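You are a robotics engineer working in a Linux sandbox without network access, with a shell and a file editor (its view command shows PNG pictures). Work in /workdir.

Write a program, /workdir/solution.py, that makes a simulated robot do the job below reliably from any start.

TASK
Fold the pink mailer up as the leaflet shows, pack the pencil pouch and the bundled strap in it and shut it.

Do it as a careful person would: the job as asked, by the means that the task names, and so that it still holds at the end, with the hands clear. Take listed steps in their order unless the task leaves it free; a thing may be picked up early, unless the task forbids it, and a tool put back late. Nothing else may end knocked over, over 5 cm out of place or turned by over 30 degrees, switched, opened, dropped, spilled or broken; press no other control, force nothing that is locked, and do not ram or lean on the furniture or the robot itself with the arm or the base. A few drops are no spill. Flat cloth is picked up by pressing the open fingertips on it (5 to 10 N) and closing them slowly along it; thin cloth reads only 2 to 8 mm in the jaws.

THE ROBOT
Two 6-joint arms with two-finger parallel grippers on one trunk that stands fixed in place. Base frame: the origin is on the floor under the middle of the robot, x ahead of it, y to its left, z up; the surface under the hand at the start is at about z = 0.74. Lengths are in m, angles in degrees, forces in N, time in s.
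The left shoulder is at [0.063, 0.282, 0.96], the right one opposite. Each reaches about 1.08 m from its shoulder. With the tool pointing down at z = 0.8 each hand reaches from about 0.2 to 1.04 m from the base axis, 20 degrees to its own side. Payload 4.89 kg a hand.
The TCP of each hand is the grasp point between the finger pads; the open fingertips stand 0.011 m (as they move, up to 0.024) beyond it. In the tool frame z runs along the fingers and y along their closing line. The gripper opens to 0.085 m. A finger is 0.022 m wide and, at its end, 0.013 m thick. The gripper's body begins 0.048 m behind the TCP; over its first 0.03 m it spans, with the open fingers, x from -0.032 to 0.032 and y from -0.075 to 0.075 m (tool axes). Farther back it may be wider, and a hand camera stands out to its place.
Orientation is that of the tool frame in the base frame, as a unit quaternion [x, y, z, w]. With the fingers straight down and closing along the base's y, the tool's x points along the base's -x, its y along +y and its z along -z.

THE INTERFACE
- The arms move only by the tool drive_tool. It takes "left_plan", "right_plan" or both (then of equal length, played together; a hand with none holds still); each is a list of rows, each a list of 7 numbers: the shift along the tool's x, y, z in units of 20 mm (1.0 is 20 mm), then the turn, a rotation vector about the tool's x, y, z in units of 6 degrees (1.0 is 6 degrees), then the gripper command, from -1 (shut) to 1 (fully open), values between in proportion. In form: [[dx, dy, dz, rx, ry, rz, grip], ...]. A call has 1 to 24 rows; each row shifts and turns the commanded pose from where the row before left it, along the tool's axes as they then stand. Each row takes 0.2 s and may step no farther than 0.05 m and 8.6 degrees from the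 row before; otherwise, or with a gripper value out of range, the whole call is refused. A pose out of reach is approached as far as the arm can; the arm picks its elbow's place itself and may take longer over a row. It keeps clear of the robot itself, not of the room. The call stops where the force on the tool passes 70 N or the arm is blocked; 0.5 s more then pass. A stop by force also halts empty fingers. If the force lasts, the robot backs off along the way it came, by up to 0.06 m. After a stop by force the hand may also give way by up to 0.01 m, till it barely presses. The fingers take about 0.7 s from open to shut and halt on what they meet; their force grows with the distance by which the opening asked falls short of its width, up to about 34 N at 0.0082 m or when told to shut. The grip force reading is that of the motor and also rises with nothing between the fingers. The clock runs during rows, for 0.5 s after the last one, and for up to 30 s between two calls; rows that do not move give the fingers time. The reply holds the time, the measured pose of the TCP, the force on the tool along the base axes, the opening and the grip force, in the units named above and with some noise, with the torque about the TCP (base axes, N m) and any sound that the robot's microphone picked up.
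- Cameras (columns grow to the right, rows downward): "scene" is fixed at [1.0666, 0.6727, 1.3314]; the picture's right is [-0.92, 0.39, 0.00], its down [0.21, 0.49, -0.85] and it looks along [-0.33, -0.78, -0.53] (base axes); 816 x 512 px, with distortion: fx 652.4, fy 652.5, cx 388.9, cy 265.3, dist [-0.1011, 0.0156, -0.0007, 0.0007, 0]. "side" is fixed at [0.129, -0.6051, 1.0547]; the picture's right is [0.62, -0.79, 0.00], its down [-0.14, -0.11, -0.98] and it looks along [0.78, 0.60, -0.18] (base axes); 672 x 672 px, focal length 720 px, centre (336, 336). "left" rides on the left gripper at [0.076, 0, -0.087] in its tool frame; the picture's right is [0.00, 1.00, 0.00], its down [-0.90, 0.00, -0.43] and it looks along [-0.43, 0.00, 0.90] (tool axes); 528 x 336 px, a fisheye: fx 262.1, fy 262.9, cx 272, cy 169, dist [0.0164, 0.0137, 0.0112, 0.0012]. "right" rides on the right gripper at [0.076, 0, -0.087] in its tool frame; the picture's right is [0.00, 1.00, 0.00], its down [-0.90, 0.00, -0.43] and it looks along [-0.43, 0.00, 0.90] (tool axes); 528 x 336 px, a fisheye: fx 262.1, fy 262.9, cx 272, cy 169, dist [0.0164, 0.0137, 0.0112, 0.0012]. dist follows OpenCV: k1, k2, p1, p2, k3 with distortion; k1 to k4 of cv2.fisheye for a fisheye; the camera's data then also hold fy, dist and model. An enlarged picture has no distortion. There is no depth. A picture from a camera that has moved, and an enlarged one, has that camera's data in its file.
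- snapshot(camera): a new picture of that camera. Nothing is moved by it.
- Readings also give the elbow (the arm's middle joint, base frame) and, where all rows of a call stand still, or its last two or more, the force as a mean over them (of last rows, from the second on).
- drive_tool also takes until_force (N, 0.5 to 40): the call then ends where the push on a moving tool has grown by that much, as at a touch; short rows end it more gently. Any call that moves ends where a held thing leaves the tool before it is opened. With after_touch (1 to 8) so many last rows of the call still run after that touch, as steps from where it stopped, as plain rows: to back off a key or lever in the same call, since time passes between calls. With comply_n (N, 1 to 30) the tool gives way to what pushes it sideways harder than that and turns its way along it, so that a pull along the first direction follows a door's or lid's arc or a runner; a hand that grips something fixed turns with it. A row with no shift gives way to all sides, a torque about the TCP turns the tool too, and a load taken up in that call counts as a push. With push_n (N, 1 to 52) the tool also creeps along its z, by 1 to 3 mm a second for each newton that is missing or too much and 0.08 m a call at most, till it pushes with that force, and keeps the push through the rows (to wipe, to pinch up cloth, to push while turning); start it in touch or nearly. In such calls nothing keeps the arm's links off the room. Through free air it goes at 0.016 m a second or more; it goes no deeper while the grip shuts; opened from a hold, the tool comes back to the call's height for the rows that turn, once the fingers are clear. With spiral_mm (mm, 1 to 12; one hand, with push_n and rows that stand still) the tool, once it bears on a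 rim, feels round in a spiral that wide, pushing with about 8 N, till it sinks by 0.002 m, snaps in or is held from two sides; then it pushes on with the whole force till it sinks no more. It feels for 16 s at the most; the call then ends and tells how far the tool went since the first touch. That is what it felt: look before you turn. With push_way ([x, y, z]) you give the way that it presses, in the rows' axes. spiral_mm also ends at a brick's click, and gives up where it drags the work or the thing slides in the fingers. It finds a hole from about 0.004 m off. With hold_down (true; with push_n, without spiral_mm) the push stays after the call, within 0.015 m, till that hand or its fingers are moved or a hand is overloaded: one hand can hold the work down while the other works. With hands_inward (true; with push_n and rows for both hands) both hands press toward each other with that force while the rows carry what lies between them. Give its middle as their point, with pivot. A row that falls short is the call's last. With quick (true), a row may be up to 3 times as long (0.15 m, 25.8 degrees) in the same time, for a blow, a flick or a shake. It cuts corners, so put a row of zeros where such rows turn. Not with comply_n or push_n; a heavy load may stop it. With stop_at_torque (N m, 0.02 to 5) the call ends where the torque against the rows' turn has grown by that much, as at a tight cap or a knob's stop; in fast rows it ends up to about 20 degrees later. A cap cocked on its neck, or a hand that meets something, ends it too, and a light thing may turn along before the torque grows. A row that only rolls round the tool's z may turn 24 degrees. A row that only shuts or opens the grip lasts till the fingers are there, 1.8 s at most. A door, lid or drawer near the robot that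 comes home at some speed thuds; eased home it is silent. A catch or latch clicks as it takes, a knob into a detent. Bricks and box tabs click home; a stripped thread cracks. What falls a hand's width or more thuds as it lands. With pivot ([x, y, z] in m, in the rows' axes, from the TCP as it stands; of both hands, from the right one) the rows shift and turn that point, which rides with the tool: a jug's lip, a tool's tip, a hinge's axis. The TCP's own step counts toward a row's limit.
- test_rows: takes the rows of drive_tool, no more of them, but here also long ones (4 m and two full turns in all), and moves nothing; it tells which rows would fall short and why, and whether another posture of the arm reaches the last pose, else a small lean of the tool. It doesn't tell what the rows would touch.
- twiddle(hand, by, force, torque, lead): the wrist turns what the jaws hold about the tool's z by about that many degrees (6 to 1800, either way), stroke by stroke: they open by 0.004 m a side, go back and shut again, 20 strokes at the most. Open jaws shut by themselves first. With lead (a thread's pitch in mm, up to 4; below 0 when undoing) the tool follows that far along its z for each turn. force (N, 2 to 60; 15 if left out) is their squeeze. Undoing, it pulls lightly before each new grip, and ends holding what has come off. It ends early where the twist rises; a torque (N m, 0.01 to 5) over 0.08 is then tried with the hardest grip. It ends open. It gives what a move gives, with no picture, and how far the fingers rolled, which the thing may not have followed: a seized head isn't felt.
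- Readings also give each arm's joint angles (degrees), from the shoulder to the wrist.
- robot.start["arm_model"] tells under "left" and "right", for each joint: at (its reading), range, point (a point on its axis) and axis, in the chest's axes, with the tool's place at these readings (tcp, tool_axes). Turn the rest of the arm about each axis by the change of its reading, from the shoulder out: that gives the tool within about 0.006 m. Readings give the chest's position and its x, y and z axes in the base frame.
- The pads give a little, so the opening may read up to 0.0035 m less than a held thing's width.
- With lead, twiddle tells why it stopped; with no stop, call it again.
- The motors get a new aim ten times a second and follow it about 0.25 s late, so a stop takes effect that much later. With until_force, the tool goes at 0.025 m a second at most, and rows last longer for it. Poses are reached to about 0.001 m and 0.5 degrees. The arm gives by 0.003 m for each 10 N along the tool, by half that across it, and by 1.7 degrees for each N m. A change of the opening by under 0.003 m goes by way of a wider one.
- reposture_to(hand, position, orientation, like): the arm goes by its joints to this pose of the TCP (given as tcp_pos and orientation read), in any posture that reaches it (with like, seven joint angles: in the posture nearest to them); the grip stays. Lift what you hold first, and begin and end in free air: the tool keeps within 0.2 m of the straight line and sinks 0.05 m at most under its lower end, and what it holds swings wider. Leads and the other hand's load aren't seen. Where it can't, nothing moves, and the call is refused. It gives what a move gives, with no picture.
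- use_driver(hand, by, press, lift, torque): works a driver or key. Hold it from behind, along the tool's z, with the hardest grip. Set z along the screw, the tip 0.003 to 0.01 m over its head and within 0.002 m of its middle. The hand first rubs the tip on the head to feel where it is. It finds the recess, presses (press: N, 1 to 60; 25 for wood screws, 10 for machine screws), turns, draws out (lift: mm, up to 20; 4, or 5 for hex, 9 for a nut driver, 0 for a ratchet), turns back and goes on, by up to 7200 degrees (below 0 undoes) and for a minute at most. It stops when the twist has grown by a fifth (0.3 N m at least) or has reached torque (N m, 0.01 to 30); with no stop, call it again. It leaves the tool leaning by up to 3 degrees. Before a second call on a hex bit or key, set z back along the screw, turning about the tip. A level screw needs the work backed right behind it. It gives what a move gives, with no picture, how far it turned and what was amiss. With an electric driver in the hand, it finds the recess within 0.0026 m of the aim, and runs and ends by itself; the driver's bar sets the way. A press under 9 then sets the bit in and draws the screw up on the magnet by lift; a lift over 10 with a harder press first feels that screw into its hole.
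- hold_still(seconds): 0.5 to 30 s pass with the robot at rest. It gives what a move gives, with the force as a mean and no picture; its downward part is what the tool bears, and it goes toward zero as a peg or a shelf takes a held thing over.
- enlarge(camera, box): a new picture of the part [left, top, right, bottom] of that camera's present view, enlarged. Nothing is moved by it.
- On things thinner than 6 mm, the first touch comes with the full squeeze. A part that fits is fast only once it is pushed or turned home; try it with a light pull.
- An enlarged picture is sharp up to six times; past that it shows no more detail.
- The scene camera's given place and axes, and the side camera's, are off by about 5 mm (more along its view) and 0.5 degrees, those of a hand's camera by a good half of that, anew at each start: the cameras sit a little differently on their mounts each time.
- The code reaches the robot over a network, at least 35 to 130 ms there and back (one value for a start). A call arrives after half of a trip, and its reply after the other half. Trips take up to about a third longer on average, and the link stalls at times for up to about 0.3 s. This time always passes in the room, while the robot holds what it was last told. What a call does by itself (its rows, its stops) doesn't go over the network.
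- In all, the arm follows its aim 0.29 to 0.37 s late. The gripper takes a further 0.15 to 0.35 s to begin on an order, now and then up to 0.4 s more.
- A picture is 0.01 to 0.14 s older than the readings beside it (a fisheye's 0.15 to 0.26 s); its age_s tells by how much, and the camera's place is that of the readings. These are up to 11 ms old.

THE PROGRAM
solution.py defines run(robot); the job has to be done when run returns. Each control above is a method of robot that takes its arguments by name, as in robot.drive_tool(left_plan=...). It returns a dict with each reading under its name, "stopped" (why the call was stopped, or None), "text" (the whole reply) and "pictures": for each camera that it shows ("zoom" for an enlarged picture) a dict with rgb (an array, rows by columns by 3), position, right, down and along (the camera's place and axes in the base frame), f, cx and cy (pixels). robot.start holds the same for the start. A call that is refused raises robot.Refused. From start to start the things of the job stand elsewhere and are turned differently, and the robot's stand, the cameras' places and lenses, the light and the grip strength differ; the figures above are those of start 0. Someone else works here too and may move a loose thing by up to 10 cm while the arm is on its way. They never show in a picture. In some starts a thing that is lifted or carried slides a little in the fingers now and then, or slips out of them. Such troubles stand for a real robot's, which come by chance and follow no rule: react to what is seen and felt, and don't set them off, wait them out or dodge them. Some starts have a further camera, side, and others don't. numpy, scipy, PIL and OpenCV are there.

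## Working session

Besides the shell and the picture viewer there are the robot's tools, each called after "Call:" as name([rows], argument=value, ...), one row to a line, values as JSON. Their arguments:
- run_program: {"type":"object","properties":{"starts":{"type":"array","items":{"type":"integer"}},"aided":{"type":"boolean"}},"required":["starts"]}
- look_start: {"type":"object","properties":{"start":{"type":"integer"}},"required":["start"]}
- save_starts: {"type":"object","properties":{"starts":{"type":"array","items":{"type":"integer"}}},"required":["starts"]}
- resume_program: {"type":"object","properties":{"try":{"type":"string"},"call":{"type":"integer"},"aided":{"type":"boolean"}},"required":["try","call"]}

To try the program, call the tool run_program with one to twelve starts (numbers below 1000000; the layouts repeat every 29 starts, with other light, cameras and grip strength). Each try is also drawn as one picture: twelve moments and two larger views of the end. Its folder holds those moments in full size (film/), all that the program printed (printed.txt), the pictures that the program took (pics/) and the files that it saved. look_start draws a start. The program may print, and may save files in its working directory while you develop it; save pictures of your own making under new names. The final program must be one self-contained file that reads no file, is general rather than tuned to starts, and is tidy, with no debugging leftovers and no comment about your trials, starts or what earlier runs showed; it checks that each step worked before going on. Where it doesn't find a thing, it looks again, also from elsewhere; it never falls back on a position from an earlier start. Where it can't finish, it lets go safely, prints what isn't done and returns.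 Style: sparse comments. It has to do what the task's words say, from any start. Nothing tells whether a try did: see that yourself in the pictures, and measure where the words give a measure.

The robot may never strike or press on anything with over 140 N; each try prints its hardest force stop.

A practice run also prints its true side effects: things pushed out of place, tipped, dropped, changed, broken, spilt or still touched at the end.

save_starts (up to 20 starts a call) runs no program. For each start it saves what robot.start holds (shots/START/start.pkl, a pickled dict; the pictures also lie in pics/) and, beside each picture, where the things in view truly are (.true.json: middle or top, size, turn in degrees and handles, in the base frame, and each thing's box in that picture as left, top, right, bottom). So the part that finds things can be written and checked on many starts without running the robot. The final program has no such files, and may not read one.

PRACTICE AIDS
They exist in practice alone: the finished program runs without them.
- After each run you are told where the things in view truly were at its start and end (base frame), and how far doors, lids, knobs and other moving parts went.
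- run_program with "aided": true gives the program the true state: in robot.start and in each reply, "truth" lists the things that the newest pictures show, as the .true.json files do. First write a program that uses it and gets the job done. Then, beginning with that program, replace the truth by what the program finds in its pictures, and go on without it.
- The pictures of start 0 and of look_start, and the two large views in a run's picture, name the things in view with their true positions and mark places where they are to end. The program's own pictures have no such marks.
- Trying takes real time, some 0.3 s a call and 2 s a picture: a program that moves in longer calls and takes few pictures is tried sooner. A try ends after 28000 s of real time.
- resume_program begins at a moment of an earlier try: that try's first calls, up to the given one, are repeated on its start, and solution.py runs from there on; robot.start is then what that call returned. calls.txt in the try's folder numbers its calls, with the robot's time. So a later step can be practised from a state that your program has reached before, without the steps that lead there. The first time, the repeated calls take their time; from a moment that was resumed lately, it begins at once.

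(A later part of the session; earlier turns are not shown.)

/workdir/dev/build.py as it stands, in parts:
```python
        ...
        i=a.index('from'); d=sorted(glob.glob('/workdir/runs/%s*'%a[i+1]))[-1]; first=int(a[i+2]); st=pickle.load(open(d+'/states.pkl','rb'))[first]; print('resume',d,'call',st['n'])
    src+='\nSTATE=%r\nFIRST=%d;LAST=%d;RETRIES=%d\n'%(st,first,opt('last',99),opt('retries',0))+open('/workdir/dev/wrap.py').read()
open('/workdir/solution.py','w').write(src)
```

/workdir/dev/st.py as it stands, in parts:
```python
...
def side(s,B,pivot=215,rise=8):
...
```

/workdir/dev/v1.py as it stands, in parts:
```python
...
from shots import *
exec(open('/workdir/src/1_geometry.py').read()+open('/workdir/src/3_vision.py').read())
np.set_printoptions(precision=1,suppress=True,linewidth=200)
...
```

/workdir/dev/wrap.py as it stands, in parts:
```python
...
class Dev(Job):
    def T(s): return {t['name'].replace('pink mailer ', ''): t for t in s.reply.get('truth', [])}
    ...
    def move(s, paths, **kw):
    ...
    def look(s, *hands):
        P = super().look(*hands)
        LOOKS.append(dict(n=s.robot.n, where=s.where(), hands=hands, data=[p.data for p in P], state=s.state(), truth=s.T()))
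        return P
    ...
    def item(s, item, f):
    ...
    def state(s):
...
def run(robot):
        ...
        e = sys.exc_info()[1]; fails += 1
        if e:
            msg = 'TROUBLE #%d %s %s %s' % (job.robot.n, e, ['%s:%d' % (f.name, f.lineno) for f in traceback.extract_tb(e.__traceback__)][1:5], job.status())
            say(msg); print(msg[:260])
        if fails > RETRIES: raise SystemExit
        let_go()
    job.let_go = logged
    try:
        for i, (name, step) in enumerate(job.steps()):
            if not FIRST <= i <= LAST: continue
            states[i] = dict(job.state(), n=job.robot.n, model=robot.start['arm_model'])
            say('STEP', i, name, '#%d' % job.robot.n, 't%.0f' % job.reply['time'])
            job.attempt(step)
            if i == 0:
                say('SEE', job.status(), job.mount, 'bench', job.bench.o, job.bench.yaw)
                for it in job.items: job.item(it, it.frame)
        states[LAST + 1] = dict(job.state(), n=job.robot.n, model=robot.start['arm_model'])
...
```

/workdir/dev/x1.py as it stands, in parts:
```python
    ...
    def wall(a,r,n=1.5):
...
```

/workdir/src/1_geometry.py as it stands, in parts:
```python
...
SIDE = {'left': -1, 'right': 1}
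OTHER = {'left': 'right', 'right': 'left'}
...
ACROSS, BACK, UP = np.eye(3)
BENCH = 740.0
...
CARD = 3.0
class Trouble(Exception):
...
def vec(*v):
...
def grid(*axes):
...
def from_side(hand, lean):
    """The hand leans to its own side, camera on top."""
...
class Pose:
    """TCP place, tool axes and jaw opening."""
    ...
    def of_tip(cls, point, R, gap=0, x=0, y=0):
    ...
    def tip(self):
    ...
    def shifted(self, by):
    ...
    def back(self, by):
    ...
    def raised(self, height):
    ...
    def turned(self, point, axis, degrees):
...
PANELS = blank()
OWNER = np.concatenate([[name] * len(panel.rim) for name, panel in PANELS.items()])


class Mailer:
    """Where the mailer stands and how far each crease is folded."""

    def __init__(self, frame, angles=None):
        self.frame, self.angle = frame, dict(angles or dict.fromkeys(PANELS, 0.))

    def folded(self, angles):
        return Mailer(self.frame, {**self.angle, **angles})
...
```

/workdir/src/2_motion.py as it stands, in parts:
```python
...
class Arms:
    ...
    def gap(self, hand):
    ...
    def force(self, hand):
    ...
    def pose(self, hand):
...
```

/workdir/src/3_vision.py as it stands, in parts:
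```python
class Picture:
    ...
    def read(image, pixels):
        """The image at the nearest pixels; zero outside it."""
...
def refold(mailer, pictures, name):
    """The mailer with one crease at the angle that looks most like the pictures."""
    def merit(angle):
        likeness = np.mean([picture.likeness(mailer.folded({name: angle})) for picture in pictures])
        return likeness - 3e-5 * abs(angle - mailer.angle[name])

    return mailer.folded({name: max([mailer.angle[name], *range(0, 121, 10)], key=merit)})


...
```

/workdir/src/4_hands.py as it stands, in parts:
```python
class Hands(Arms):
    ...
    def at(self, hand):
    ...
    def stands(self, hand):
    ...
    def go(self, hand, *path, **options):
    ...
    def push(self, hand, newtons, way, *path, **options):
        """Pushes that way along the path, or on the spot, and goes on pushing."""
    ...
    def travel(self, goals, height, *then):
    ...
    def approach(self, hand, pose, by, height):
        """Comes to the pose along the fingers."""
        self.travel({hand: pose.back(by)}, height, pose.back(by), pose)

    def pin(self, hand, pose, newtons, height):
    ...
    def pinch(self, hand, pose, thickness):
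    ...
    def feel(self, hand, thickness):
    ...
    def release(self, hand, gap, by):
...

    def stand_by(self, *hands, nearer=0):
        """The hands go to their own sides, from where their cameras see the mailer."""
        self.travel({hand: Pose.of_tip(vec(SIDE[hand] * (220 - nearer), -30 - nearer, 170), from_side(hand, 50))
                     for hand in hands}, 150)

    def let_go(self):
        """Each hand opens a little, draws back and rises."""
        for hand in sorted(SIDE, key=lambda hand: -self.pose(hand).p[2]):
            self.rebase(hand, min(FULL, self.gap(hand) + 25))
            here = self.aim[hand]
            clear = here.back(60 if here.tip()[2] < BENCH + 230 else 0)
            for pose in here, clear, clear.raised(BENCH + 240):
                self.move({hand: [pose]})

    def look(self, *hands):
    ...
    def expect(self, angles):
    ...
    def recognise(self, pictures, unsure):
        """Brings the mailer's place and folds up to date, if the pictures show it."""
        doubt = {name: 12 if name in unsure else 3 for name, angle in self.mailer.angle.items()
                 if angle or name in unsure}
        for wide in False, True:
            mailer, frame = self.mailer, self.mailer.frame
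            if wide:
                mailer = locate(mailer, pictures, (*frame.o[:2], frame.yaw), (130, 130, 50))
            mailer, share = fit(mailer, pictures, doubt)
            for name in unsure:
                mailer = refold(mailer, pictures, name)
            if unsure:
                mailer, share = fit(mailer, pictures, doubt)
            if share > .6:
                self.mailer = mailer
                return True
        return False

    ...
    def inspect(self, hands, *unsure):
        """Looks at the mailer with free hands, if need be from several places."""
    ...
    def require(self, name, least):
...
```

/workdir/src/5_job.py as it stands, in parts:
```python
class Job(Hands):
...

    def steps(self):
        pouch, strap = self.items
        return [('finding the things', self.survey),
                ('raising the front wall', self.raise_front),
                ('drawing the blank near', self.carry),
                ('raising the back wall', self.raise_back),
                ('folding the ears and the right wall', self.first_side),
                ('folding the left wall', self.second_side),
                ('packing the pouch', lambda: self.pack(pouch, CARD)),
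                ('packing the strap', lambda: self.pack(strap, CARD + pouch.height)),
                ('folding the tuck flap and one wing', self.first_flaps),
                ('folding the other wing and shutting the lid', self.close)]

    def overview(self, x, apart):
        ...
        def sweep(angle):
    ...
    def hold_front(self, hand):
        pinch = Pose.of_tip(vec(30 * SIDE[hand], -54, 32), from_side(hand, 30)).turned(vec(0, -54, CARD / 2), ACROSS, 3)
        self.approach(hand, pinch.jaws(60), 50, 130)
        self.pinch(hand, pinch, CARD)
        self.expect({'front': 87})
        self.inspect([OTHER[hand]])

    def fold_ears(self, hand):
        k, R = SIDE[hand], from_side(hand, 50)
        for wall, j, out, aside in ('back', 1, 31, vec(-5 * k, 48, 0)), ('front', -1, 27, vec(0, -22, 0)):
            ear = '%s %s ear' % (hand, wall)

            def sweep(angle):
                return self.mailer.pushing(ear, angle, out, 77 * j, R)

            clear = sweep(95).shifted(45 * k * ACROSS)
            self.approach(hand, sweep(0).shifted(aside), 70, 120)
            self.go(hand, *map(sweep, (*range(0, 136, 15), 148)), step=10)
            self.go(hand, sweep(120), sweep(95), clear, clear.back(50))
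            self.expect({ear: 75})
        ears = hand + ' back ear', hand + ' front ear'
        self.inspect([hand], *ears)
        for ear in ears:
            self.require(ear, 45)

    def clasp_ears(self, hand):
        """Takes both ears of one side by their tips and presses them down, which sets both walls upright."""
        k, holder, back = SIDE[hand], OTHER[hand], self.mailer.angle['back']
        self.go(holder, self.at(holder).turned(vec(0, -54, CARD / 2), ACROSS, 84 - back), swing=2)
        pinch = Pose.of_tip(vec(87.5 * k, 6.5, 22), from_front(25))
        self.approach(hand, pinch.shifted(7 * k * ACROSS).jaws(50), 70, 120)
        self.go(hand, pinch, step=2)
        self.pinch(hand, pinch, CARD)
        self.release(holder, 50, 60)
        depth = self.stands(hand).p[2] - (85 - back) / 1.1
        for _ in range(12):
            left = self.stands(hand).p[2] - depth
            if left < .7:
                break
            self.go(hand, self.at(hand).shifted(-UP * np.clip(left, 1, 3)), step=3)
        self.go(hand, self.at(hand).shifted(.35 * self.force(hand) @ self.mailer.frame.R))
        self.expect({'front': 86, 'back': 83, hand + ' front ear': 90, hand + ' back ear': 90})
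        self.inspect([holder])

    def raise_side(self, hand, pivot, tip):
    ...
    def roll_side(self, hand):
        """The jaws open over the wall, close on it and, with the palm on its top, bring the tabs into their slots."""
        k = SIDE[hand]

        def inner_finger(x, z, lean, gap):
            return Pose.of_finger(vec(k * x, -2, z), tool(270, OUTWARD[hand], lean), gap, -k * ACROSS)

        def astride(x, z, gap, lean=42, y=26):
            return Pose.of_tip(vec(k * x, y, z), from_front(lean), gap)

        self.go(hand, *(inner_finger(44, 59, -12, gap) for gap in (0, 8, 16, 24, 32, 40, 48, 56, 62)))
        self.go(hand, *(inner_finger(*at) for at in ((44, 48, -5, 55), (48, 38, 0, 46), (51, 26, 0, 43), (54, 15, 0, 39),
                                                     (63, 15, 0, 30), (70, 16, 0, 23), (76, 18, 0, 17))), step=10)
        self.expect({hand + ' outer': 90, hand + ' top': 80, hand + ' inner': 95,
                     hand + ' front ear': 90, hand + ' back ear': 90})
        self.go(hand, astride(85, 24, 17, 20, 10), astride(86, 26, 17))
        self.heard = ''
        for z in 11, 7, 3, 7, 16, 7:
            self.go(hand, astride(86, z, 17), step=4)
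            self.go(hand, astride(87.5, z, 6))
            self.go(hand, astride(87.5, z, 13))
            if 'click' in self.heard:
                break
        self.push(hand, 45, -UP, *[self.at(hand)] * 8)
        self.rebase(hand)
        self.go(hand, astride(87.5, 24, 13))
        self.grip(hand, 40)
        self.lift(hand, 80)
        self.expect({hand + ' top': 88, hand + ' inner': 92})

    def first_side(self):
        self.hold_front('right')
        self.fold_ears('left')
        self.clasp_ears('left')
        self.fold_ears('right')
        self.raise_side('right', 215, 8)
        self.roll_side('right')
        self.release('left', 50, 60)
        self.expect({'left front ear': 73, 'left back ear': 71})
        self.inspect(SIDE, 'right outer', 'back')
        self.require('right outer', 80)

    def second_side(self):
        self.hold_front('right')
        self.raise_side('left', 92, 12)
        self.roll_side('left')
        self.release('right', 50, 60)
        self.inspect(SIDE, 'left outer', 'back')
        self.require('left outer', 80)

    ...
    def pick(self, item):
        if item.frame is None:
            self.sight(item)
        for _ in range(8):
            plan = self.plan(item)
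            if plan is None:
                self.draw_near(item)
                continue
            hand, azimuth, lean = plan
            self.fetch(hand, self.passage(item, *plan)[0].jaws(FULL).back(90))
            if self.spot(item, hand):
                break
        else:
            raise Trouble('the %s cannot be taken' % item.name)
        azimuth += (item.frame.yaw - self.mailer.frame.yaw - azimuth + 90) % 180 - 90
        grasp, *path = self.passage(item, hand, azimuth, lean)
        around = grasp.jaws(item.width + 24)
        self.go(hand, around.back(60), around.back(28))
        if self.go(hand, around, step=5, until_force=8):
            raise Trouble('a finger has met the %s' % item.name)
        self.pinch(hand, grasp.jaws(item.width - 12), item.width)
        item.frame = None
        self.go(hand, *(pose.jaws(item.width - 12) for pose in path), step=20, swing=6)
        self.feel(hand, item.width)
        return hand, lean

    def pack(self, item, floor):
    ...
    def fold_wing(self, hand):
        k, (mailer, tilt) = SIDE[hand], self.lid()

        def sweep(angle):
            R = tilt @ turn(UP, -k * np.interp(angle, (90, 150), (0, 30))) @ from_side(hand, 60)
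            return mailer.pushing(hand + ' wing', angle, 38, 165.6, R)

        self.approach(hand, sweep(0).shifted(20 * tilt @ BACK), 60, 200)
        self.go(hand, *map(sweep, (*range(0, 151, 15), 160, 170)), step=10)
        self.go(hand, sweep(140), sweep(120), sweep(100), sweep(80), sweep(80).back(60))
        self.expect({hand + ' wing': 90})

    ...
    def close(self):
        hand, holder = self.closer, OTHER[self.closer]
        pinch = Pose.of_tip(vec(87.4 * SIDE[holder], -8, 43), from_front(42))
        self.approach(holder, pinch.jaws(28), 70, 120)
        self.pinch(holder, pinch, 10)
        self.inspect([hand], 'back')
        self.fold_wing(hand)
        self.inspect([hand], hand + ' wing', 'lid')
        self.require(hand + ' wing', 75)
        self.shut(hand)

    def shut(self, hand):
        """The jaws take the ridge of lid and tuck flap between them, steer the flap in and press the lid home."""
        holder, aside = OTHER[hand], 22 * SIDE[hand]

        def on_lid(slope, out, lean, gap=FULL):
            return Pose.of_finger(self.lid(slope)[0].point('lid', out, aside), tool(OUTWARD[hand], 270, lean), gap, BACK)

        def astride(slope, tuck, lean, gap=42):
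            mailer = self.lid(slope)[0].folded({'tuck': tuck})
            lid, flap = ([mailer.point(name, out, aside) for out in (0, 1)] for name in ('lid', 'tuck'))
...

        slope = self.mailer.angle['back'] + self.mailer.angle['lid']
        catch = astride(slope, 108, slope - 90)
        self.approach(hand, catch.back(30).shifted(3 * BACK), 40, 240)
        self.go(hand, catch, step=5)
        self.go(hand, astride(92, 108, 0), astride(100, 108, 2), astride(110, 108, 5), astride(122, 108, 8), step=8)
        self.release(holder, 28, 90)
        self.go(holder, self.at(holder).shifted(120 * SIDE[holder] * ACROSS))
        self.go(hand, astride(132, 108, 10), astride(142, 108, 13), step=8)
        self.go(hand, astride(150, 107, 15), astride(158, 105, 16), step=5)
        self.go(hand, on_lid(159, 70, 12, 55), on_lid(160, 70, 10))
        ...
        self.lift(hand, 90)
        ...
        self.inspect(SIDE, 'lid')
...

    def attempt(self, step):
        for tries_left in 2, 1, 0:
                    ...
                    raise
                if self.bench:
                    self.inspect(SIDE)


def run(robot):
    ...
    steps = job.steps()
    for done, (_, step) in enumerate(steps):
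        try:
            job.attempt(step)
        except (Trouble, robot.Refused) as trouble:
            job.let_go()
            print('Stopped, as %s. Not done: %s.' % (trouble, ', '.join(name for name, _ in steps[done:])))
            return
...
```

View /workdir/tmp/m.png

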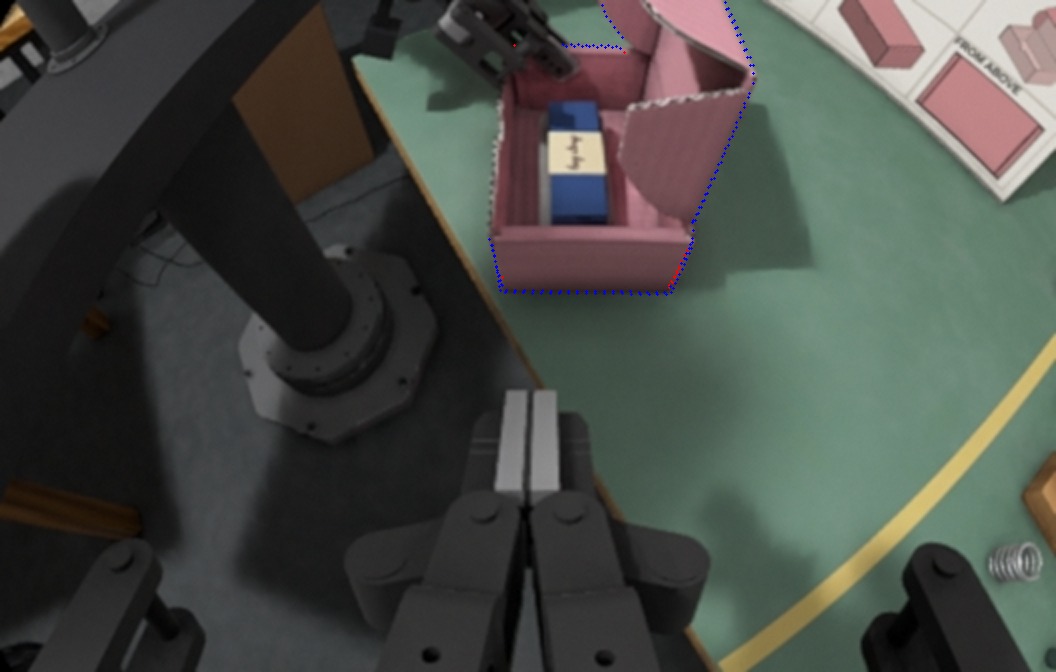

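```bash
cd /workdir; for s in 7 10 12; do echo == $s; grep -E 'roll_side:(969|97[3-9]|98[0-3])' runs/061_start$s*/log.txt | sed -E 's/^ +#([0-9]+) [^ ]*:([0-9]+) /\2 /; s/box.*\|//; s/ (lfe|lbe|rfe|rbe|rw|lw)=-?[0-9]+//g; s/\. +/ /g; s/\.\]/]/g; s/\[ +/[/g' | grep -vE '^(973|982|983)' | cut -c1-110; done
```

```text
== 7
969 r [84 -2 18] w20.8 F [0 -0 1]  f=86 b=86 ro=89 rt=85 ri=81  
976 r [86 26 17] w19.3 F [-1 -2 14]  b=86 ro=90 rt=72 ri=99  
977 r [87 27 18] w14.1 F [-2 -3 15]  b=86 ro=90 rt=69 ri=106  
978 r [88 27 17] w12.9 F [2 -1 14]  f=86 ro=90 rt=70 ri=108  
976 r [87 27 17] w17.1 F [4 -3 21]  f=86 b=86 ro=90 rt=70 ri=108  
977 r [88 27 17] w11.8 F [1 -1 22]  f=86 b=86 ro=90 rt=69 ri=110  
978 r [88 26 15] w12.9 F [-0 0 18]  f=86 b=86 ro=90 rt=87 ri=93 click, click 
981 r [88 26 13] w12.9 F [1 -1 40]  f=86 b=86 ro=90 rt=94 ri=86  
969 l [-85 -2 17] w19.0 F [1 -1 -1]  f=87 b=86 lo=89 lt=80 li=88 ro=90 rt=93 ri=86  
976 l [-85 26 17] w19.2 F [2 0 12]  f=86 b=86 lo=90 lt=77 li=93 ro=90 rt=93 ri=86  
977 l [-87 26 17] w16.3 F [3 0 13]  f=86 b=86 lo=89 lt=73 li=100 ro=90 rt=93 ri=86  
978 l [-87 25 15] w12.8 F [1 1 10]  f=86 b=86 lo=90 lt=84 li=95 ro=90 rt=93 ri=86 click, click 
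981 l [-87 24 13] w12.8 F [0 -0 38]  f=86 b=86 lo=90 lt=95 li=86 ro=90 rt=93 ri=86  
== 10
969 r [72 -3 38] w43.4 F [-0 -0 -1]  f=84 b=87 ro=90 rt=91 ri=34  stopped in row 6 (right hand): the held thin
969 r [84 -2 18] w17.0 F [1 -0 -1]  f=84 ro=90 rt=70 ri=109  stopped in row 8 (right hand): the held thing lef
969 r [85 -2 18] w17.0 F [-0 -0 -1]  f=84 ro=90 rt=70 ri=109  
976 r [86 25 17] w17.0 F [0 -1 16]  f=84 b=86 ro=90 rt=70 ri=108  
977 r [88 25 17] w9.8 F [-1 -2 17]  f=84 b=86 ro=90 rt=71 ri=109  
978 r [87 26 17] w13.1 F [-1 -1 11]  f=84 b=86 ro=90 rt=82 ri=98 click, click 
981 r [87 24 13] w13.1 F [-2 1 39]  f=84 b=86 ro=90 rt=91 ri=90  
969 l [-84 -2 17] w19.3 F [4 1 2]  f=87 b=86 lo=89 lt=81 li=87 ro=90 rt=90 ri=90  
976 l [-85 25 17] w18.5 F [1 1 14]  f=86 b=86 lo=89 lt=74 li=97 ro=90 rt=90 ri=90  
977 l [-88 25 17] w10.2 F [-0 1 18]  f=86 b=86 lo=90 lt=72 li=109 ro=90 rt=90 ri=90  
978 l [-87 25 16] w12.7 F [-0 0 12]  f=87 b=86 lo=90 lt=84 li=95 ro=90 rt=90 ri=90 click, click 
981 l [-87 24 13] w12.7 F [0 0 38]  f=87 b=86 lo=90 lt=94 li=86 ro=90 rt=90 ri=90  
== 12
969 r [85 -2 17] w17.6 F [1 0 -0]  f=86 b=83 ro=89 rt=76 ri=95  
976 r [85 26 17] w18.2 F [-1 -1 12]  f=85 b=83 ro=89 rt=74 ri=98  
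977 r [87 26 17] w13.3 F [-2 1 12]  f=85 b=83 ro=90 rt=70 ri=106  
978 r [87 26 17] w13.3 F [1 -0 13]  f=85 b=83 ro=90 rt=70 ri=109  
976 r [86 27 17] w17.2 F [3 -4 20]  f=85 b=83 ro=90 rt=69 ri=109  
977 r [87 26 17] w11.1 F [1 1 20]  f=85 b=83 ro=90 rt=70 ri=109  
978 r [87 26 16] w12.9 F [0 -2 17]  f=85 b=83 ro=90 rt=84 ri=95 click, click 
981 r [86 25 14] w12.9 F [1 -4 39]  f=85 b=83 ro=90 rt=88 ri=92  
969 l [-84 -2 16] w19.1 F [3 0 -1]  f=87 b=84 lo=89 lt=81 li=87 ro=90 rt=87 ri=92  
976 l [-84 26 17] w17.7 F [0 -1 14]  f=86 b=84 lo=90 lt=74 li=97 ro=90 rt=87 ri=92  
977 l [-87 26 17] w11.8 F [-1 -2 15]  f=87 b=84 lo=90 lt=70 li=108 ro=90 rt=87 ri=92  
978 l [-87 26 16] w12.8 F [0 0 12]  f=87 b=84 lo=90 lt=84 li=95 ro=90 rt=87 ri=92 click, click 
981 l [-86 25 14] w12.8 F [0 -1 39]  f=87 b=84 lo=90 lt=91 li=90 ro=90 rt=87 ri=92  
```

```bash
cd /workdir; python - <<'E'
def sub(p,*pairs):
    s=open(p).read()
    for a,b in pairs:
        assert s.count(a)==1,(s.count(a),a)
        s=s.replace(a,b)
    open(p,'w').write(s)
sub('src/3_vision.py',('''    """The mailer with one crease at the angle that looks most like the pictures."""
    def merit(angle):
        likeness = np.mean([picture.likeness(mailer.folded({name: angle})) for picture in pictures])
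        return likeness - 3e-5 * abs(angle - mailer.angle[name])

    return mailer.folded({name: max([mailer.angle[name], *range(0, 121, 10)], key=merit)})
''','''    """The mailer with one crease, or one whole side flap, folded so that it looks most like the pictures."""
    def merit(trial):
        return np.mean([picture.likeness(trial) for picture in pictures]) - 3e-5 * abs(trial.angle[name] - mailer.angle[name])

    shapes = SIDE_SHAPES if name in SIDE else np.arange(0, 121, 10)[:, None]
    return max([mailer] + [mailer.folded(dict(zip(creases(name), shape))) for shape in shapes], key=merit)
'''))
s=open('src/3_vision.py').read()
s=s.replace('''        return np.mean([picture.likeness(trial) for picture in pictures]) - 3e-5 * abs(trial.angle[name] - mailer.angle[name])
''','''        change = abs(trial.angle[names[0]] - mailer.angle[names[0]])
        return np.mean([picture.likeness(trial) for picture in pictures]) - 3e-5 * change
''').replace('''    shapes = SIDE_SHAPES if name in SIDE else np.arange(0, 121, 10)[:, None]
    return max([mailer] + [mailer.folded(dict(zip(creases(name), shape)))''','''    names, shapes = creases(name), SIDE_SHAPES if name in SIDE else grid(range(0, 121, 10))
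    return max([mailer] + [mailer.folded(dict(zip(names, shape)))''')
open('src/3_vision.py','w').write(s)
sub('src/1_geometry.py',('''for name, panel in PANELS.items()])

''','''for name, panel in PANELS.items()])
LATCHED = 90, 90, 90
SIDE_SHAPES = [LATCHED, *grid((0, 15, 30, 45), [0, 40], [0]), *grid((45, 60, 75), [40], [70])]


def creases(name):
    """A hand's name stands for the three creases of the side flap on its side."""
    return [name + ' outer', name + ' top', name + ' inner'] if name in SIDE else [name]

'''))
sub('src/4_hands.py',('''        doubt = {name: 12 if name in unsure else 3 for name, angle in self.mailer.angle.items()
                 if angle or name in unsure}
''','''        wanted = [crease for name in unsure for crease in creases(name)]
        doubt = {name: 12 if name in wanted else 3 for name, angle in self.mailer.angle.items() if angle or name in wanted}
'''),('''                self.mailer = mailer
''','''                self.mailer = Mailer(mailer.frame, self.mailer.angle).folded({name: mailer.angle[name] for name in wanted})
'''),('''        self.travel({hand: pose.back(by)}, height, pose.back(by), pose)
''','''        self.travel({hand: pose.back(by)}, height, pose.back(by))
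        if self.go(hand, pose, until_force=8):
            raise Trouble('the %s hand has met something' % hand)

    def resisted(self, hand, newtons):
        return np.linalg.norm(self.force(hand)) > newtons
'''),('''        """Each hand opens a little, draws back and rises."""
        for hand in sorted(SIDE, key=lambda hand: -self.pose(hand).p[2]):
''','''        """Each hand puts down what it carries, opens a little, draws back and rises."""
        for hand in sorted(SIDE, key=lambda hand: -self.pose(hand).p[2]):
            if self.gap(hand) > max(30, self.aim[hand].gap + 8) and not self.resisted(hand, 4):
                self.move({hand: [self.aim[hand].shifted(UP * (BENCH - self.aim[hand].tip()[2]))]}, until_force=4)
'''),("clear.raised(BENCH + 240)","clear.raised(BENCH + 250)"),
('''    def stand_by(self, *hands, nearer=0):
        """The hands go to their own sides, from where their cameras see the mailer."""
        self.travel({hand: Pose.of_tip(vec(SIDE[hand] * (220 - nearer), -30 - nearer, 170), from_side(hand, 50))
                     for hand in hands}, 150)
''','''    def stand_by(self, *hands, nearer=0, height=150):
        """The hands go to their own sides, from where their cameras see the mailer."""
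        self.travel({hand: Pose.of_tip(vec(SIDE[hand] * (220 - nearer), -30 - nearer, 170), from_side(hand, 50))
                     for hand in hands}, height)
'''))
sub('src/5_job.py',('''        return [('finding the things', self.survey),
                ('raising the front wall', self.raise_front),
                ('drawing the blank near', self.carry),
                ('raising the back wall', self.raise_back),
                ('folding the ears and the right wall', self.first_side),
                ('folding the left wall', self.second_side),
                ('packing the pouch', lambda: self.pack(pouch, CARD)),
                ('packing the strap', lambda: self.pack(strap, CARD + pouch.height)),
                ('folding the tuck flap and one wing', self.first_flaps),
                ('folding the other wing and shutting the lid', self.close)]
''','''        return [('finding the things', self.survey, []),
                ('raising the front wall', self.raise_front, ['front']),
                ('drawing the blank near', self.carry, ['front']),
                ('raising the back wall', self.raise_back, ['back', 'front', 'lid']),
                ('folding the ears and the right wall', self.first_side, ['right', 'back', 'front']),
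                ('folding the left wall', self.second_side, ['left']),
                ('packing the pouch', lambda: self.pack(pouch, CARD), ['lid']),
                ('packing the strap', lambda: self.pack(strap, CARD + pouch.height), ['lid']),
                ('folding the tuck flap and one wing', self.first_flaps, ['lid', 'tuck']),
                ('folding the other wing and shutting the lid', self.close, ['lid', 'tuck'])]
'''),("    def steps(self):\n","    def steps(self):\n        \"\"\"Each step with the creases that are in doubt if it fails.\"\"\"\n"),
('''            self.go(hand, sweep(120), sweep(95), clear, clear.back(50))
            self.expect({ear: 75})
        ears = hand + ' back ear', hand + ' front ear'
        self.inspect([hand], *ears)
        for ear in ears:
            self.require(ear, 45)
''','''            stuck = self.resisted(hand, 9)
            self.go(hand, sweep(120), sweep(95), clear, clear.back(50))
            if stuck:
                raise Trouble('the %s sticks' % ear)
            self.expect({ear: 75})
        ears = hand + ' back ear', hand + ' front ear'
        self.inspect([hand], 'back', *ears)
        for ear in ears:
            self.require(ear, 45)
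'''),
('''        """Takes both ears of one side by their tips and presses them down, which sets both walls upright."""''','''        """Takes both ears of one side by their tips, which holds the front and the back wall."""'''),
('''        self.release(holder, 50, 60)
        depth = self.stands(hand).p[2] - (85 - back) / 1.1
''','''        self.release(holder, 50, 60)
        self.expect({'front': back + 3, hand + ' front ear': 90, hand + ' back ear': 90})
        self.inspect([holder], 'back')

    def square_walls(self, hand):
        """Pressing the clasped ears down sets both walls upright."""
        depth = self.stands(hand).p[2] - (85 - self.mailer.angle['back']) / 1.1
'''),
('''        self.expect({'front': 86, 'back': 83, hand + ' front ear': 90, hand + ' back ear': 90})
        self.inspect([holder])
''','''        self.expect({'front': 87, 'back': 84})
        self.inspect([OTHER[hand]], 'back')
        self.require('back', 78)
'''),
("        self.inspect([OTHER[hand]])\n\n    def fold_ears","        self.inspect([OTHER[hand]], 'back')\n\n    def fold_ears"),
("self.push(hand, 45, -UP, *[self.at(hand)] * 8)","self.push(hand, 32 if 'click' in self.heard else 45, -UP, *[self.at(hand)] * 8)"),
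("        self.expect({hand + ' top': 88, hand + ' inner': 92})\n","        self.expect(dict(zip(creases(hand), LATCHED)))\n"),
("        self.fold_ears('right')\n","        self.fold_ears('right')\n        self.square_walls('left')\n"),
("self.inspect(SIDE, 'right outer', 'back')","self.inspect(SIDE, 'right', 'back')"),
("self.inspect(SIDE, 'left outer', 'back')","self.inspect(SIDE, 'left', 'back', 'lid')"),
("(*range(0, 151, 15), 160, 170)), step=10)","(*range(0, 151, 15), 160, 170, 177)), step=10)"),
("self.expect({hand + ' wing': 90})","self.expect({hand + ' wing': 94})"),
('''        self.pinch(holder, pinch, 10)
''','''        self.pinch(holder, pinch, 10)
        self.go(holder, pinch.turned(pinch.tip() * (1, 1, 0), BACK, 1.5 * SIDE[holder]))
'''),
('''        slope = self.mailer.angle['back'] + self.mailer.angle['lid']
        catch''','''        def steer(*stations, step=8):
            self.go(hand, *(astride(*at) for at in stations), step=step)
            if self.gap(hand) > 47 or self.resisted(hand, 9):
                raise Trouble('a flap catches on a wall')

        slope = self.mailer.angle['back'] + self.mailer.angle['lid']
        catch'''),
("self.go(hand, astride(92, 108, 0), astride(100, 108, 2), astride(110, 108, 5), astride(122, 108, 8), step=8)","steer((92, 108, 0), (100, 108, 2), (110, 108, 5), (122, 108, 8))"),
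("self.go(hand, astride(132, 108, 10), astride(142, 108, 13), step=8)","steer((132, 108, 10), (142, 108, 13))"),
("self.go(hand, astride(150, 107, 15), astride(158, 105, 16), step=5)","steer((150, 107, 15), (158, 105, 16), step=5)"),
("    def attempt(self, step):","    def attempt(self, step, unsure):"),
('''                if self.bench:
                    self.inspect(SIDE)
''','''                if self.bench:
                    self.stand_by(*SIDE, height=250)
                    self.inspect(SIDE, *unsure)
'''),
("for done, (_, step) in enumerate(steps):","for done, (_, step, unsure) in enumerate(steps):"),
("job.attempt(step)","job.attempt(step, unsure)"),
("name for name, _ in steps[done:]","name for name, *_ in steps[done:]"),
("        self.feel(hand, item.width)\n        return hand, lean","        self.feel(hand, item.width)\n        self.look(hand)\n        return hand, lean"),
)
sub('dev/wrap.py',("for i, (name, step) in enumerate","for i, (name, step, unsure) in enumerate"),("job.attempt(step)","job.attempt(step, unsure)"),
("        if e:\n","        if isinstance(e, Trouble):\n"),
("state=s.state(), truth=s.T()))","state=s.state(), truth=s.T(), poses={h: (s.pose(h).p, s.pose(h).R, s.gap(h)) for h in SIDE}))"))
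E
cat > dev/sub.py <<'E'
def sub(p,*pairs):
    p='/workdir/'+p; s=open(p).read()
    for a,b in pairs:
        assert s.count(a)==1,(s.count(a),a)
        s=s.replace(a,b)
    open(p,'w').write(s)
E
cat dev/mock.py | head -70
```

```text
import sys,glob; sys.path.insert(0,'/workdir/dev')
from shots import *
import kin
exec(''.join(open(f).read() for f in sorted(glob.glob('/workdir/src/*.py'))))
np.set_printoptions(precision=0,suppress=True,linewidth=200)
def true_frame(t): return Frame(t['centre'][0]*1000,t['centre'][1]*1000,t['yaw'])
class Bot:
    Refused=KeyError
    def __init__(s,n):
        s.start=start(n); s.L={h:Linkage(s.start,h) for h in SIDE}; s.q={h:s.L[h].home.copy() for h in SIDE}; s.K={h:kin.Arm(h) for h in SIDE}
        s.P={h:Pose(*s.L[h].forward(s.q[h])[:2],85) for h in SIDE}; s.notes={}; s.stage=''; s.calls=0; s.t=0; s.obst=None
    def note(s,key,v,info):
        k=(s.stage,key)
        if k not in s.notes or v<s.notes[k][0]: s.notes[k]=(round(v),info)
    def reply(s):
        r={'stopped':None}
        for h,p in s.P.items():
            r.update({h+'_tcp_pos':p.p/1000,h+'_orientation':Rotation.from_matrix(p.R).as_quat(),h+'_opening':max(p.gap,3)/1000,h+'_wrist_force':[0,0,0],h+'_torque':[0,0,0]})
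        return r
    def hold_still(s,seconds): return s.reply()
    def drive_tool(s,**kw):
        s.calls+=1; n=len(kw.get('left_plan') or kw['right_plan']); s.t+=.2*n+.5
        import inspect; where=[f.function+':%d'%f.lineno for f in inspect.stack(0) if f.function in Job.__dict__ and f.function!='__init__'][:1]
        for i in range(n):
            for h in SIDE:
                if h+'_plan' not in kw: continue
                r=np.array(kw[h+'_plan'][i]); p=s.P[h]; assert np.linalg.norm(r[:3])<=2.5 and np.linalg.norm(r[3:6])*6<=8.6
                s.P[h]=p=Pose(p.p+p.R@r[:3]*20,p.R@Rotation.from_rotvec(np.radians(r[3:6]*6)).as_matrix(),(r[6]+1)*42.5)
                L=s.L[h]; q=L.follow(s.q[h],p)
                if q is None: s.note(h+' reach',-1,where); continue
                m=np.minimum(q-L.low,L.high-q); m[2]=min(q[2]-14,164-q[2])
                if m.min()<8: s.note(h+' J%d'%(m.argmin()+1),m.min(),where)
                if np.abs(q-s.q[h]).max()>30: s.note(h+' jump',-np.abs(q-s.q[h]).max(),where)
                s.q[h]=q; s.K[h].q=q
            if i%3==2 or i==n-1:
                d=kin.between(s.K['left'],s.K['right'],s.P['left'].gap,s.P['right'].gap) if FULLCHECK else (99,)
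                if d[0]<15: s.note('arms',d[0],(d[1:],where))
                for h in SIDE:
                    if h+'_plan' not in kw: continue
                    for k,v,r in kin.body(s.K[h],s.P[h].gap):
                        for nm,tree in s.obst.items():
                            d=tree.query(v,distance_upper_bound=r+15)[0].min()-r
                            if d<(15 if nm!='box' else 2.5): s.note(h+' '+nm,d,(k,where))
        r=s.reply()
        if kw.get('until_force')==3: r['stopped']='touch'
        return r
class Mock(Job):
    def look(s,*h): return []
    def recognise(s,p,u): return True
    def feel(s,*a): pass
    def spot(s,item,hand): return True
    def draw_near(s,item):
        super().draw_near(item); m=s.mailer.frame.into(item.frame.o)*(1,1,0); w=vec(205*np.sign(m[0]),170,0)-m; w*=min(1,110/np.linalg.norm(w))
        item.frame=Frame(*s.mailer.frame.out(m+w)[:2],item.frame.yaw); print('   drag',item.name,m[:2],w[:2])
    def pick(s,item):
        s.robot.obst.pop(item.name); r=super().pick(item); item.find=lambda *a:Frame(*s.mailer.frame.o[:2],s.mailer.frame.yaw); s.picks=getattr(s,'picks',[])+[r]; return r
    def survey(s):
        T=s.T; s.overview(720,230); m=true_frame(T['pink mailer']); x,y,_=m.o
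        s.travel({hand: s.mailer.frame.into(Pose.of_tip(vec(x-50, y/2 - k * 170, BENCH + 300), tool(180, 0, 10))) for hand, k in SIDE.items()}, 300)
        s.mailer=Mailer(m); s.bench=bench_of(T)
        for it in s.items: it.frame=true_frame(T[it.name])
def bench_of(T):
    if T['pencil pouch']['centre'][0]<.7:
        T['pivot pin']=dict(centre=[.838,-.322],yaw=-45,size=[.016,.016,.046]); T['press ram']=dict(centre=[.944,-.216],yaw=-45,size=[.02,.02,.096])
    if 'pivot pin' not in T:
        r=([T[n]['centre'] for n in ('press ram','return spring') if n in T]+[[0,T['pencil pouch']['centre'][1]-.55]])[0]; T['pivot pin']=dict(centre=[.715,r[1]],yaw=-90,size=[.016,.016,.046])
    p=true_frame(T['pivot pin']); return Frame(*p.out(vec(-650,-130,0))[:2],p.yaw)
def obstacles(T):
    B=bench_of(T); O={}; lf=true_frame(T['leaflet']) if 'leaflet' in T else Frame(*B.out(vec(270,556,0))[:2],B.yaw)
    g=grid(np.arange(-210,211,10),np.arange(0,1.01,.03)); O['leaflet']=lf.out(np.c_[g[:,0],-96+186*g[:,1],265*g[:,1]])
```

```bash
cd /workdir; sed -i 's/for name,step in \(.*\)steps()/for name,step,_ in \1steps()/; s/(name,step) in/(name,step,_) in/' dev/mock.py; tail -14 dev/mock.py | grep steps; python dev/mock.py 10 2>&1 | tail -22 | cut -c1-150; python dev/build.py retries 2
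```

```text
    for name,step,_ in j.steps():
10 at [546. -49.] -74 right [('left', 0), ('right', 0)] calls 231 t444
     acking the strap | right J3 6 ['fetch:1087']
     lap and one wing | left J6 7 ['fold_wing:1171']
```

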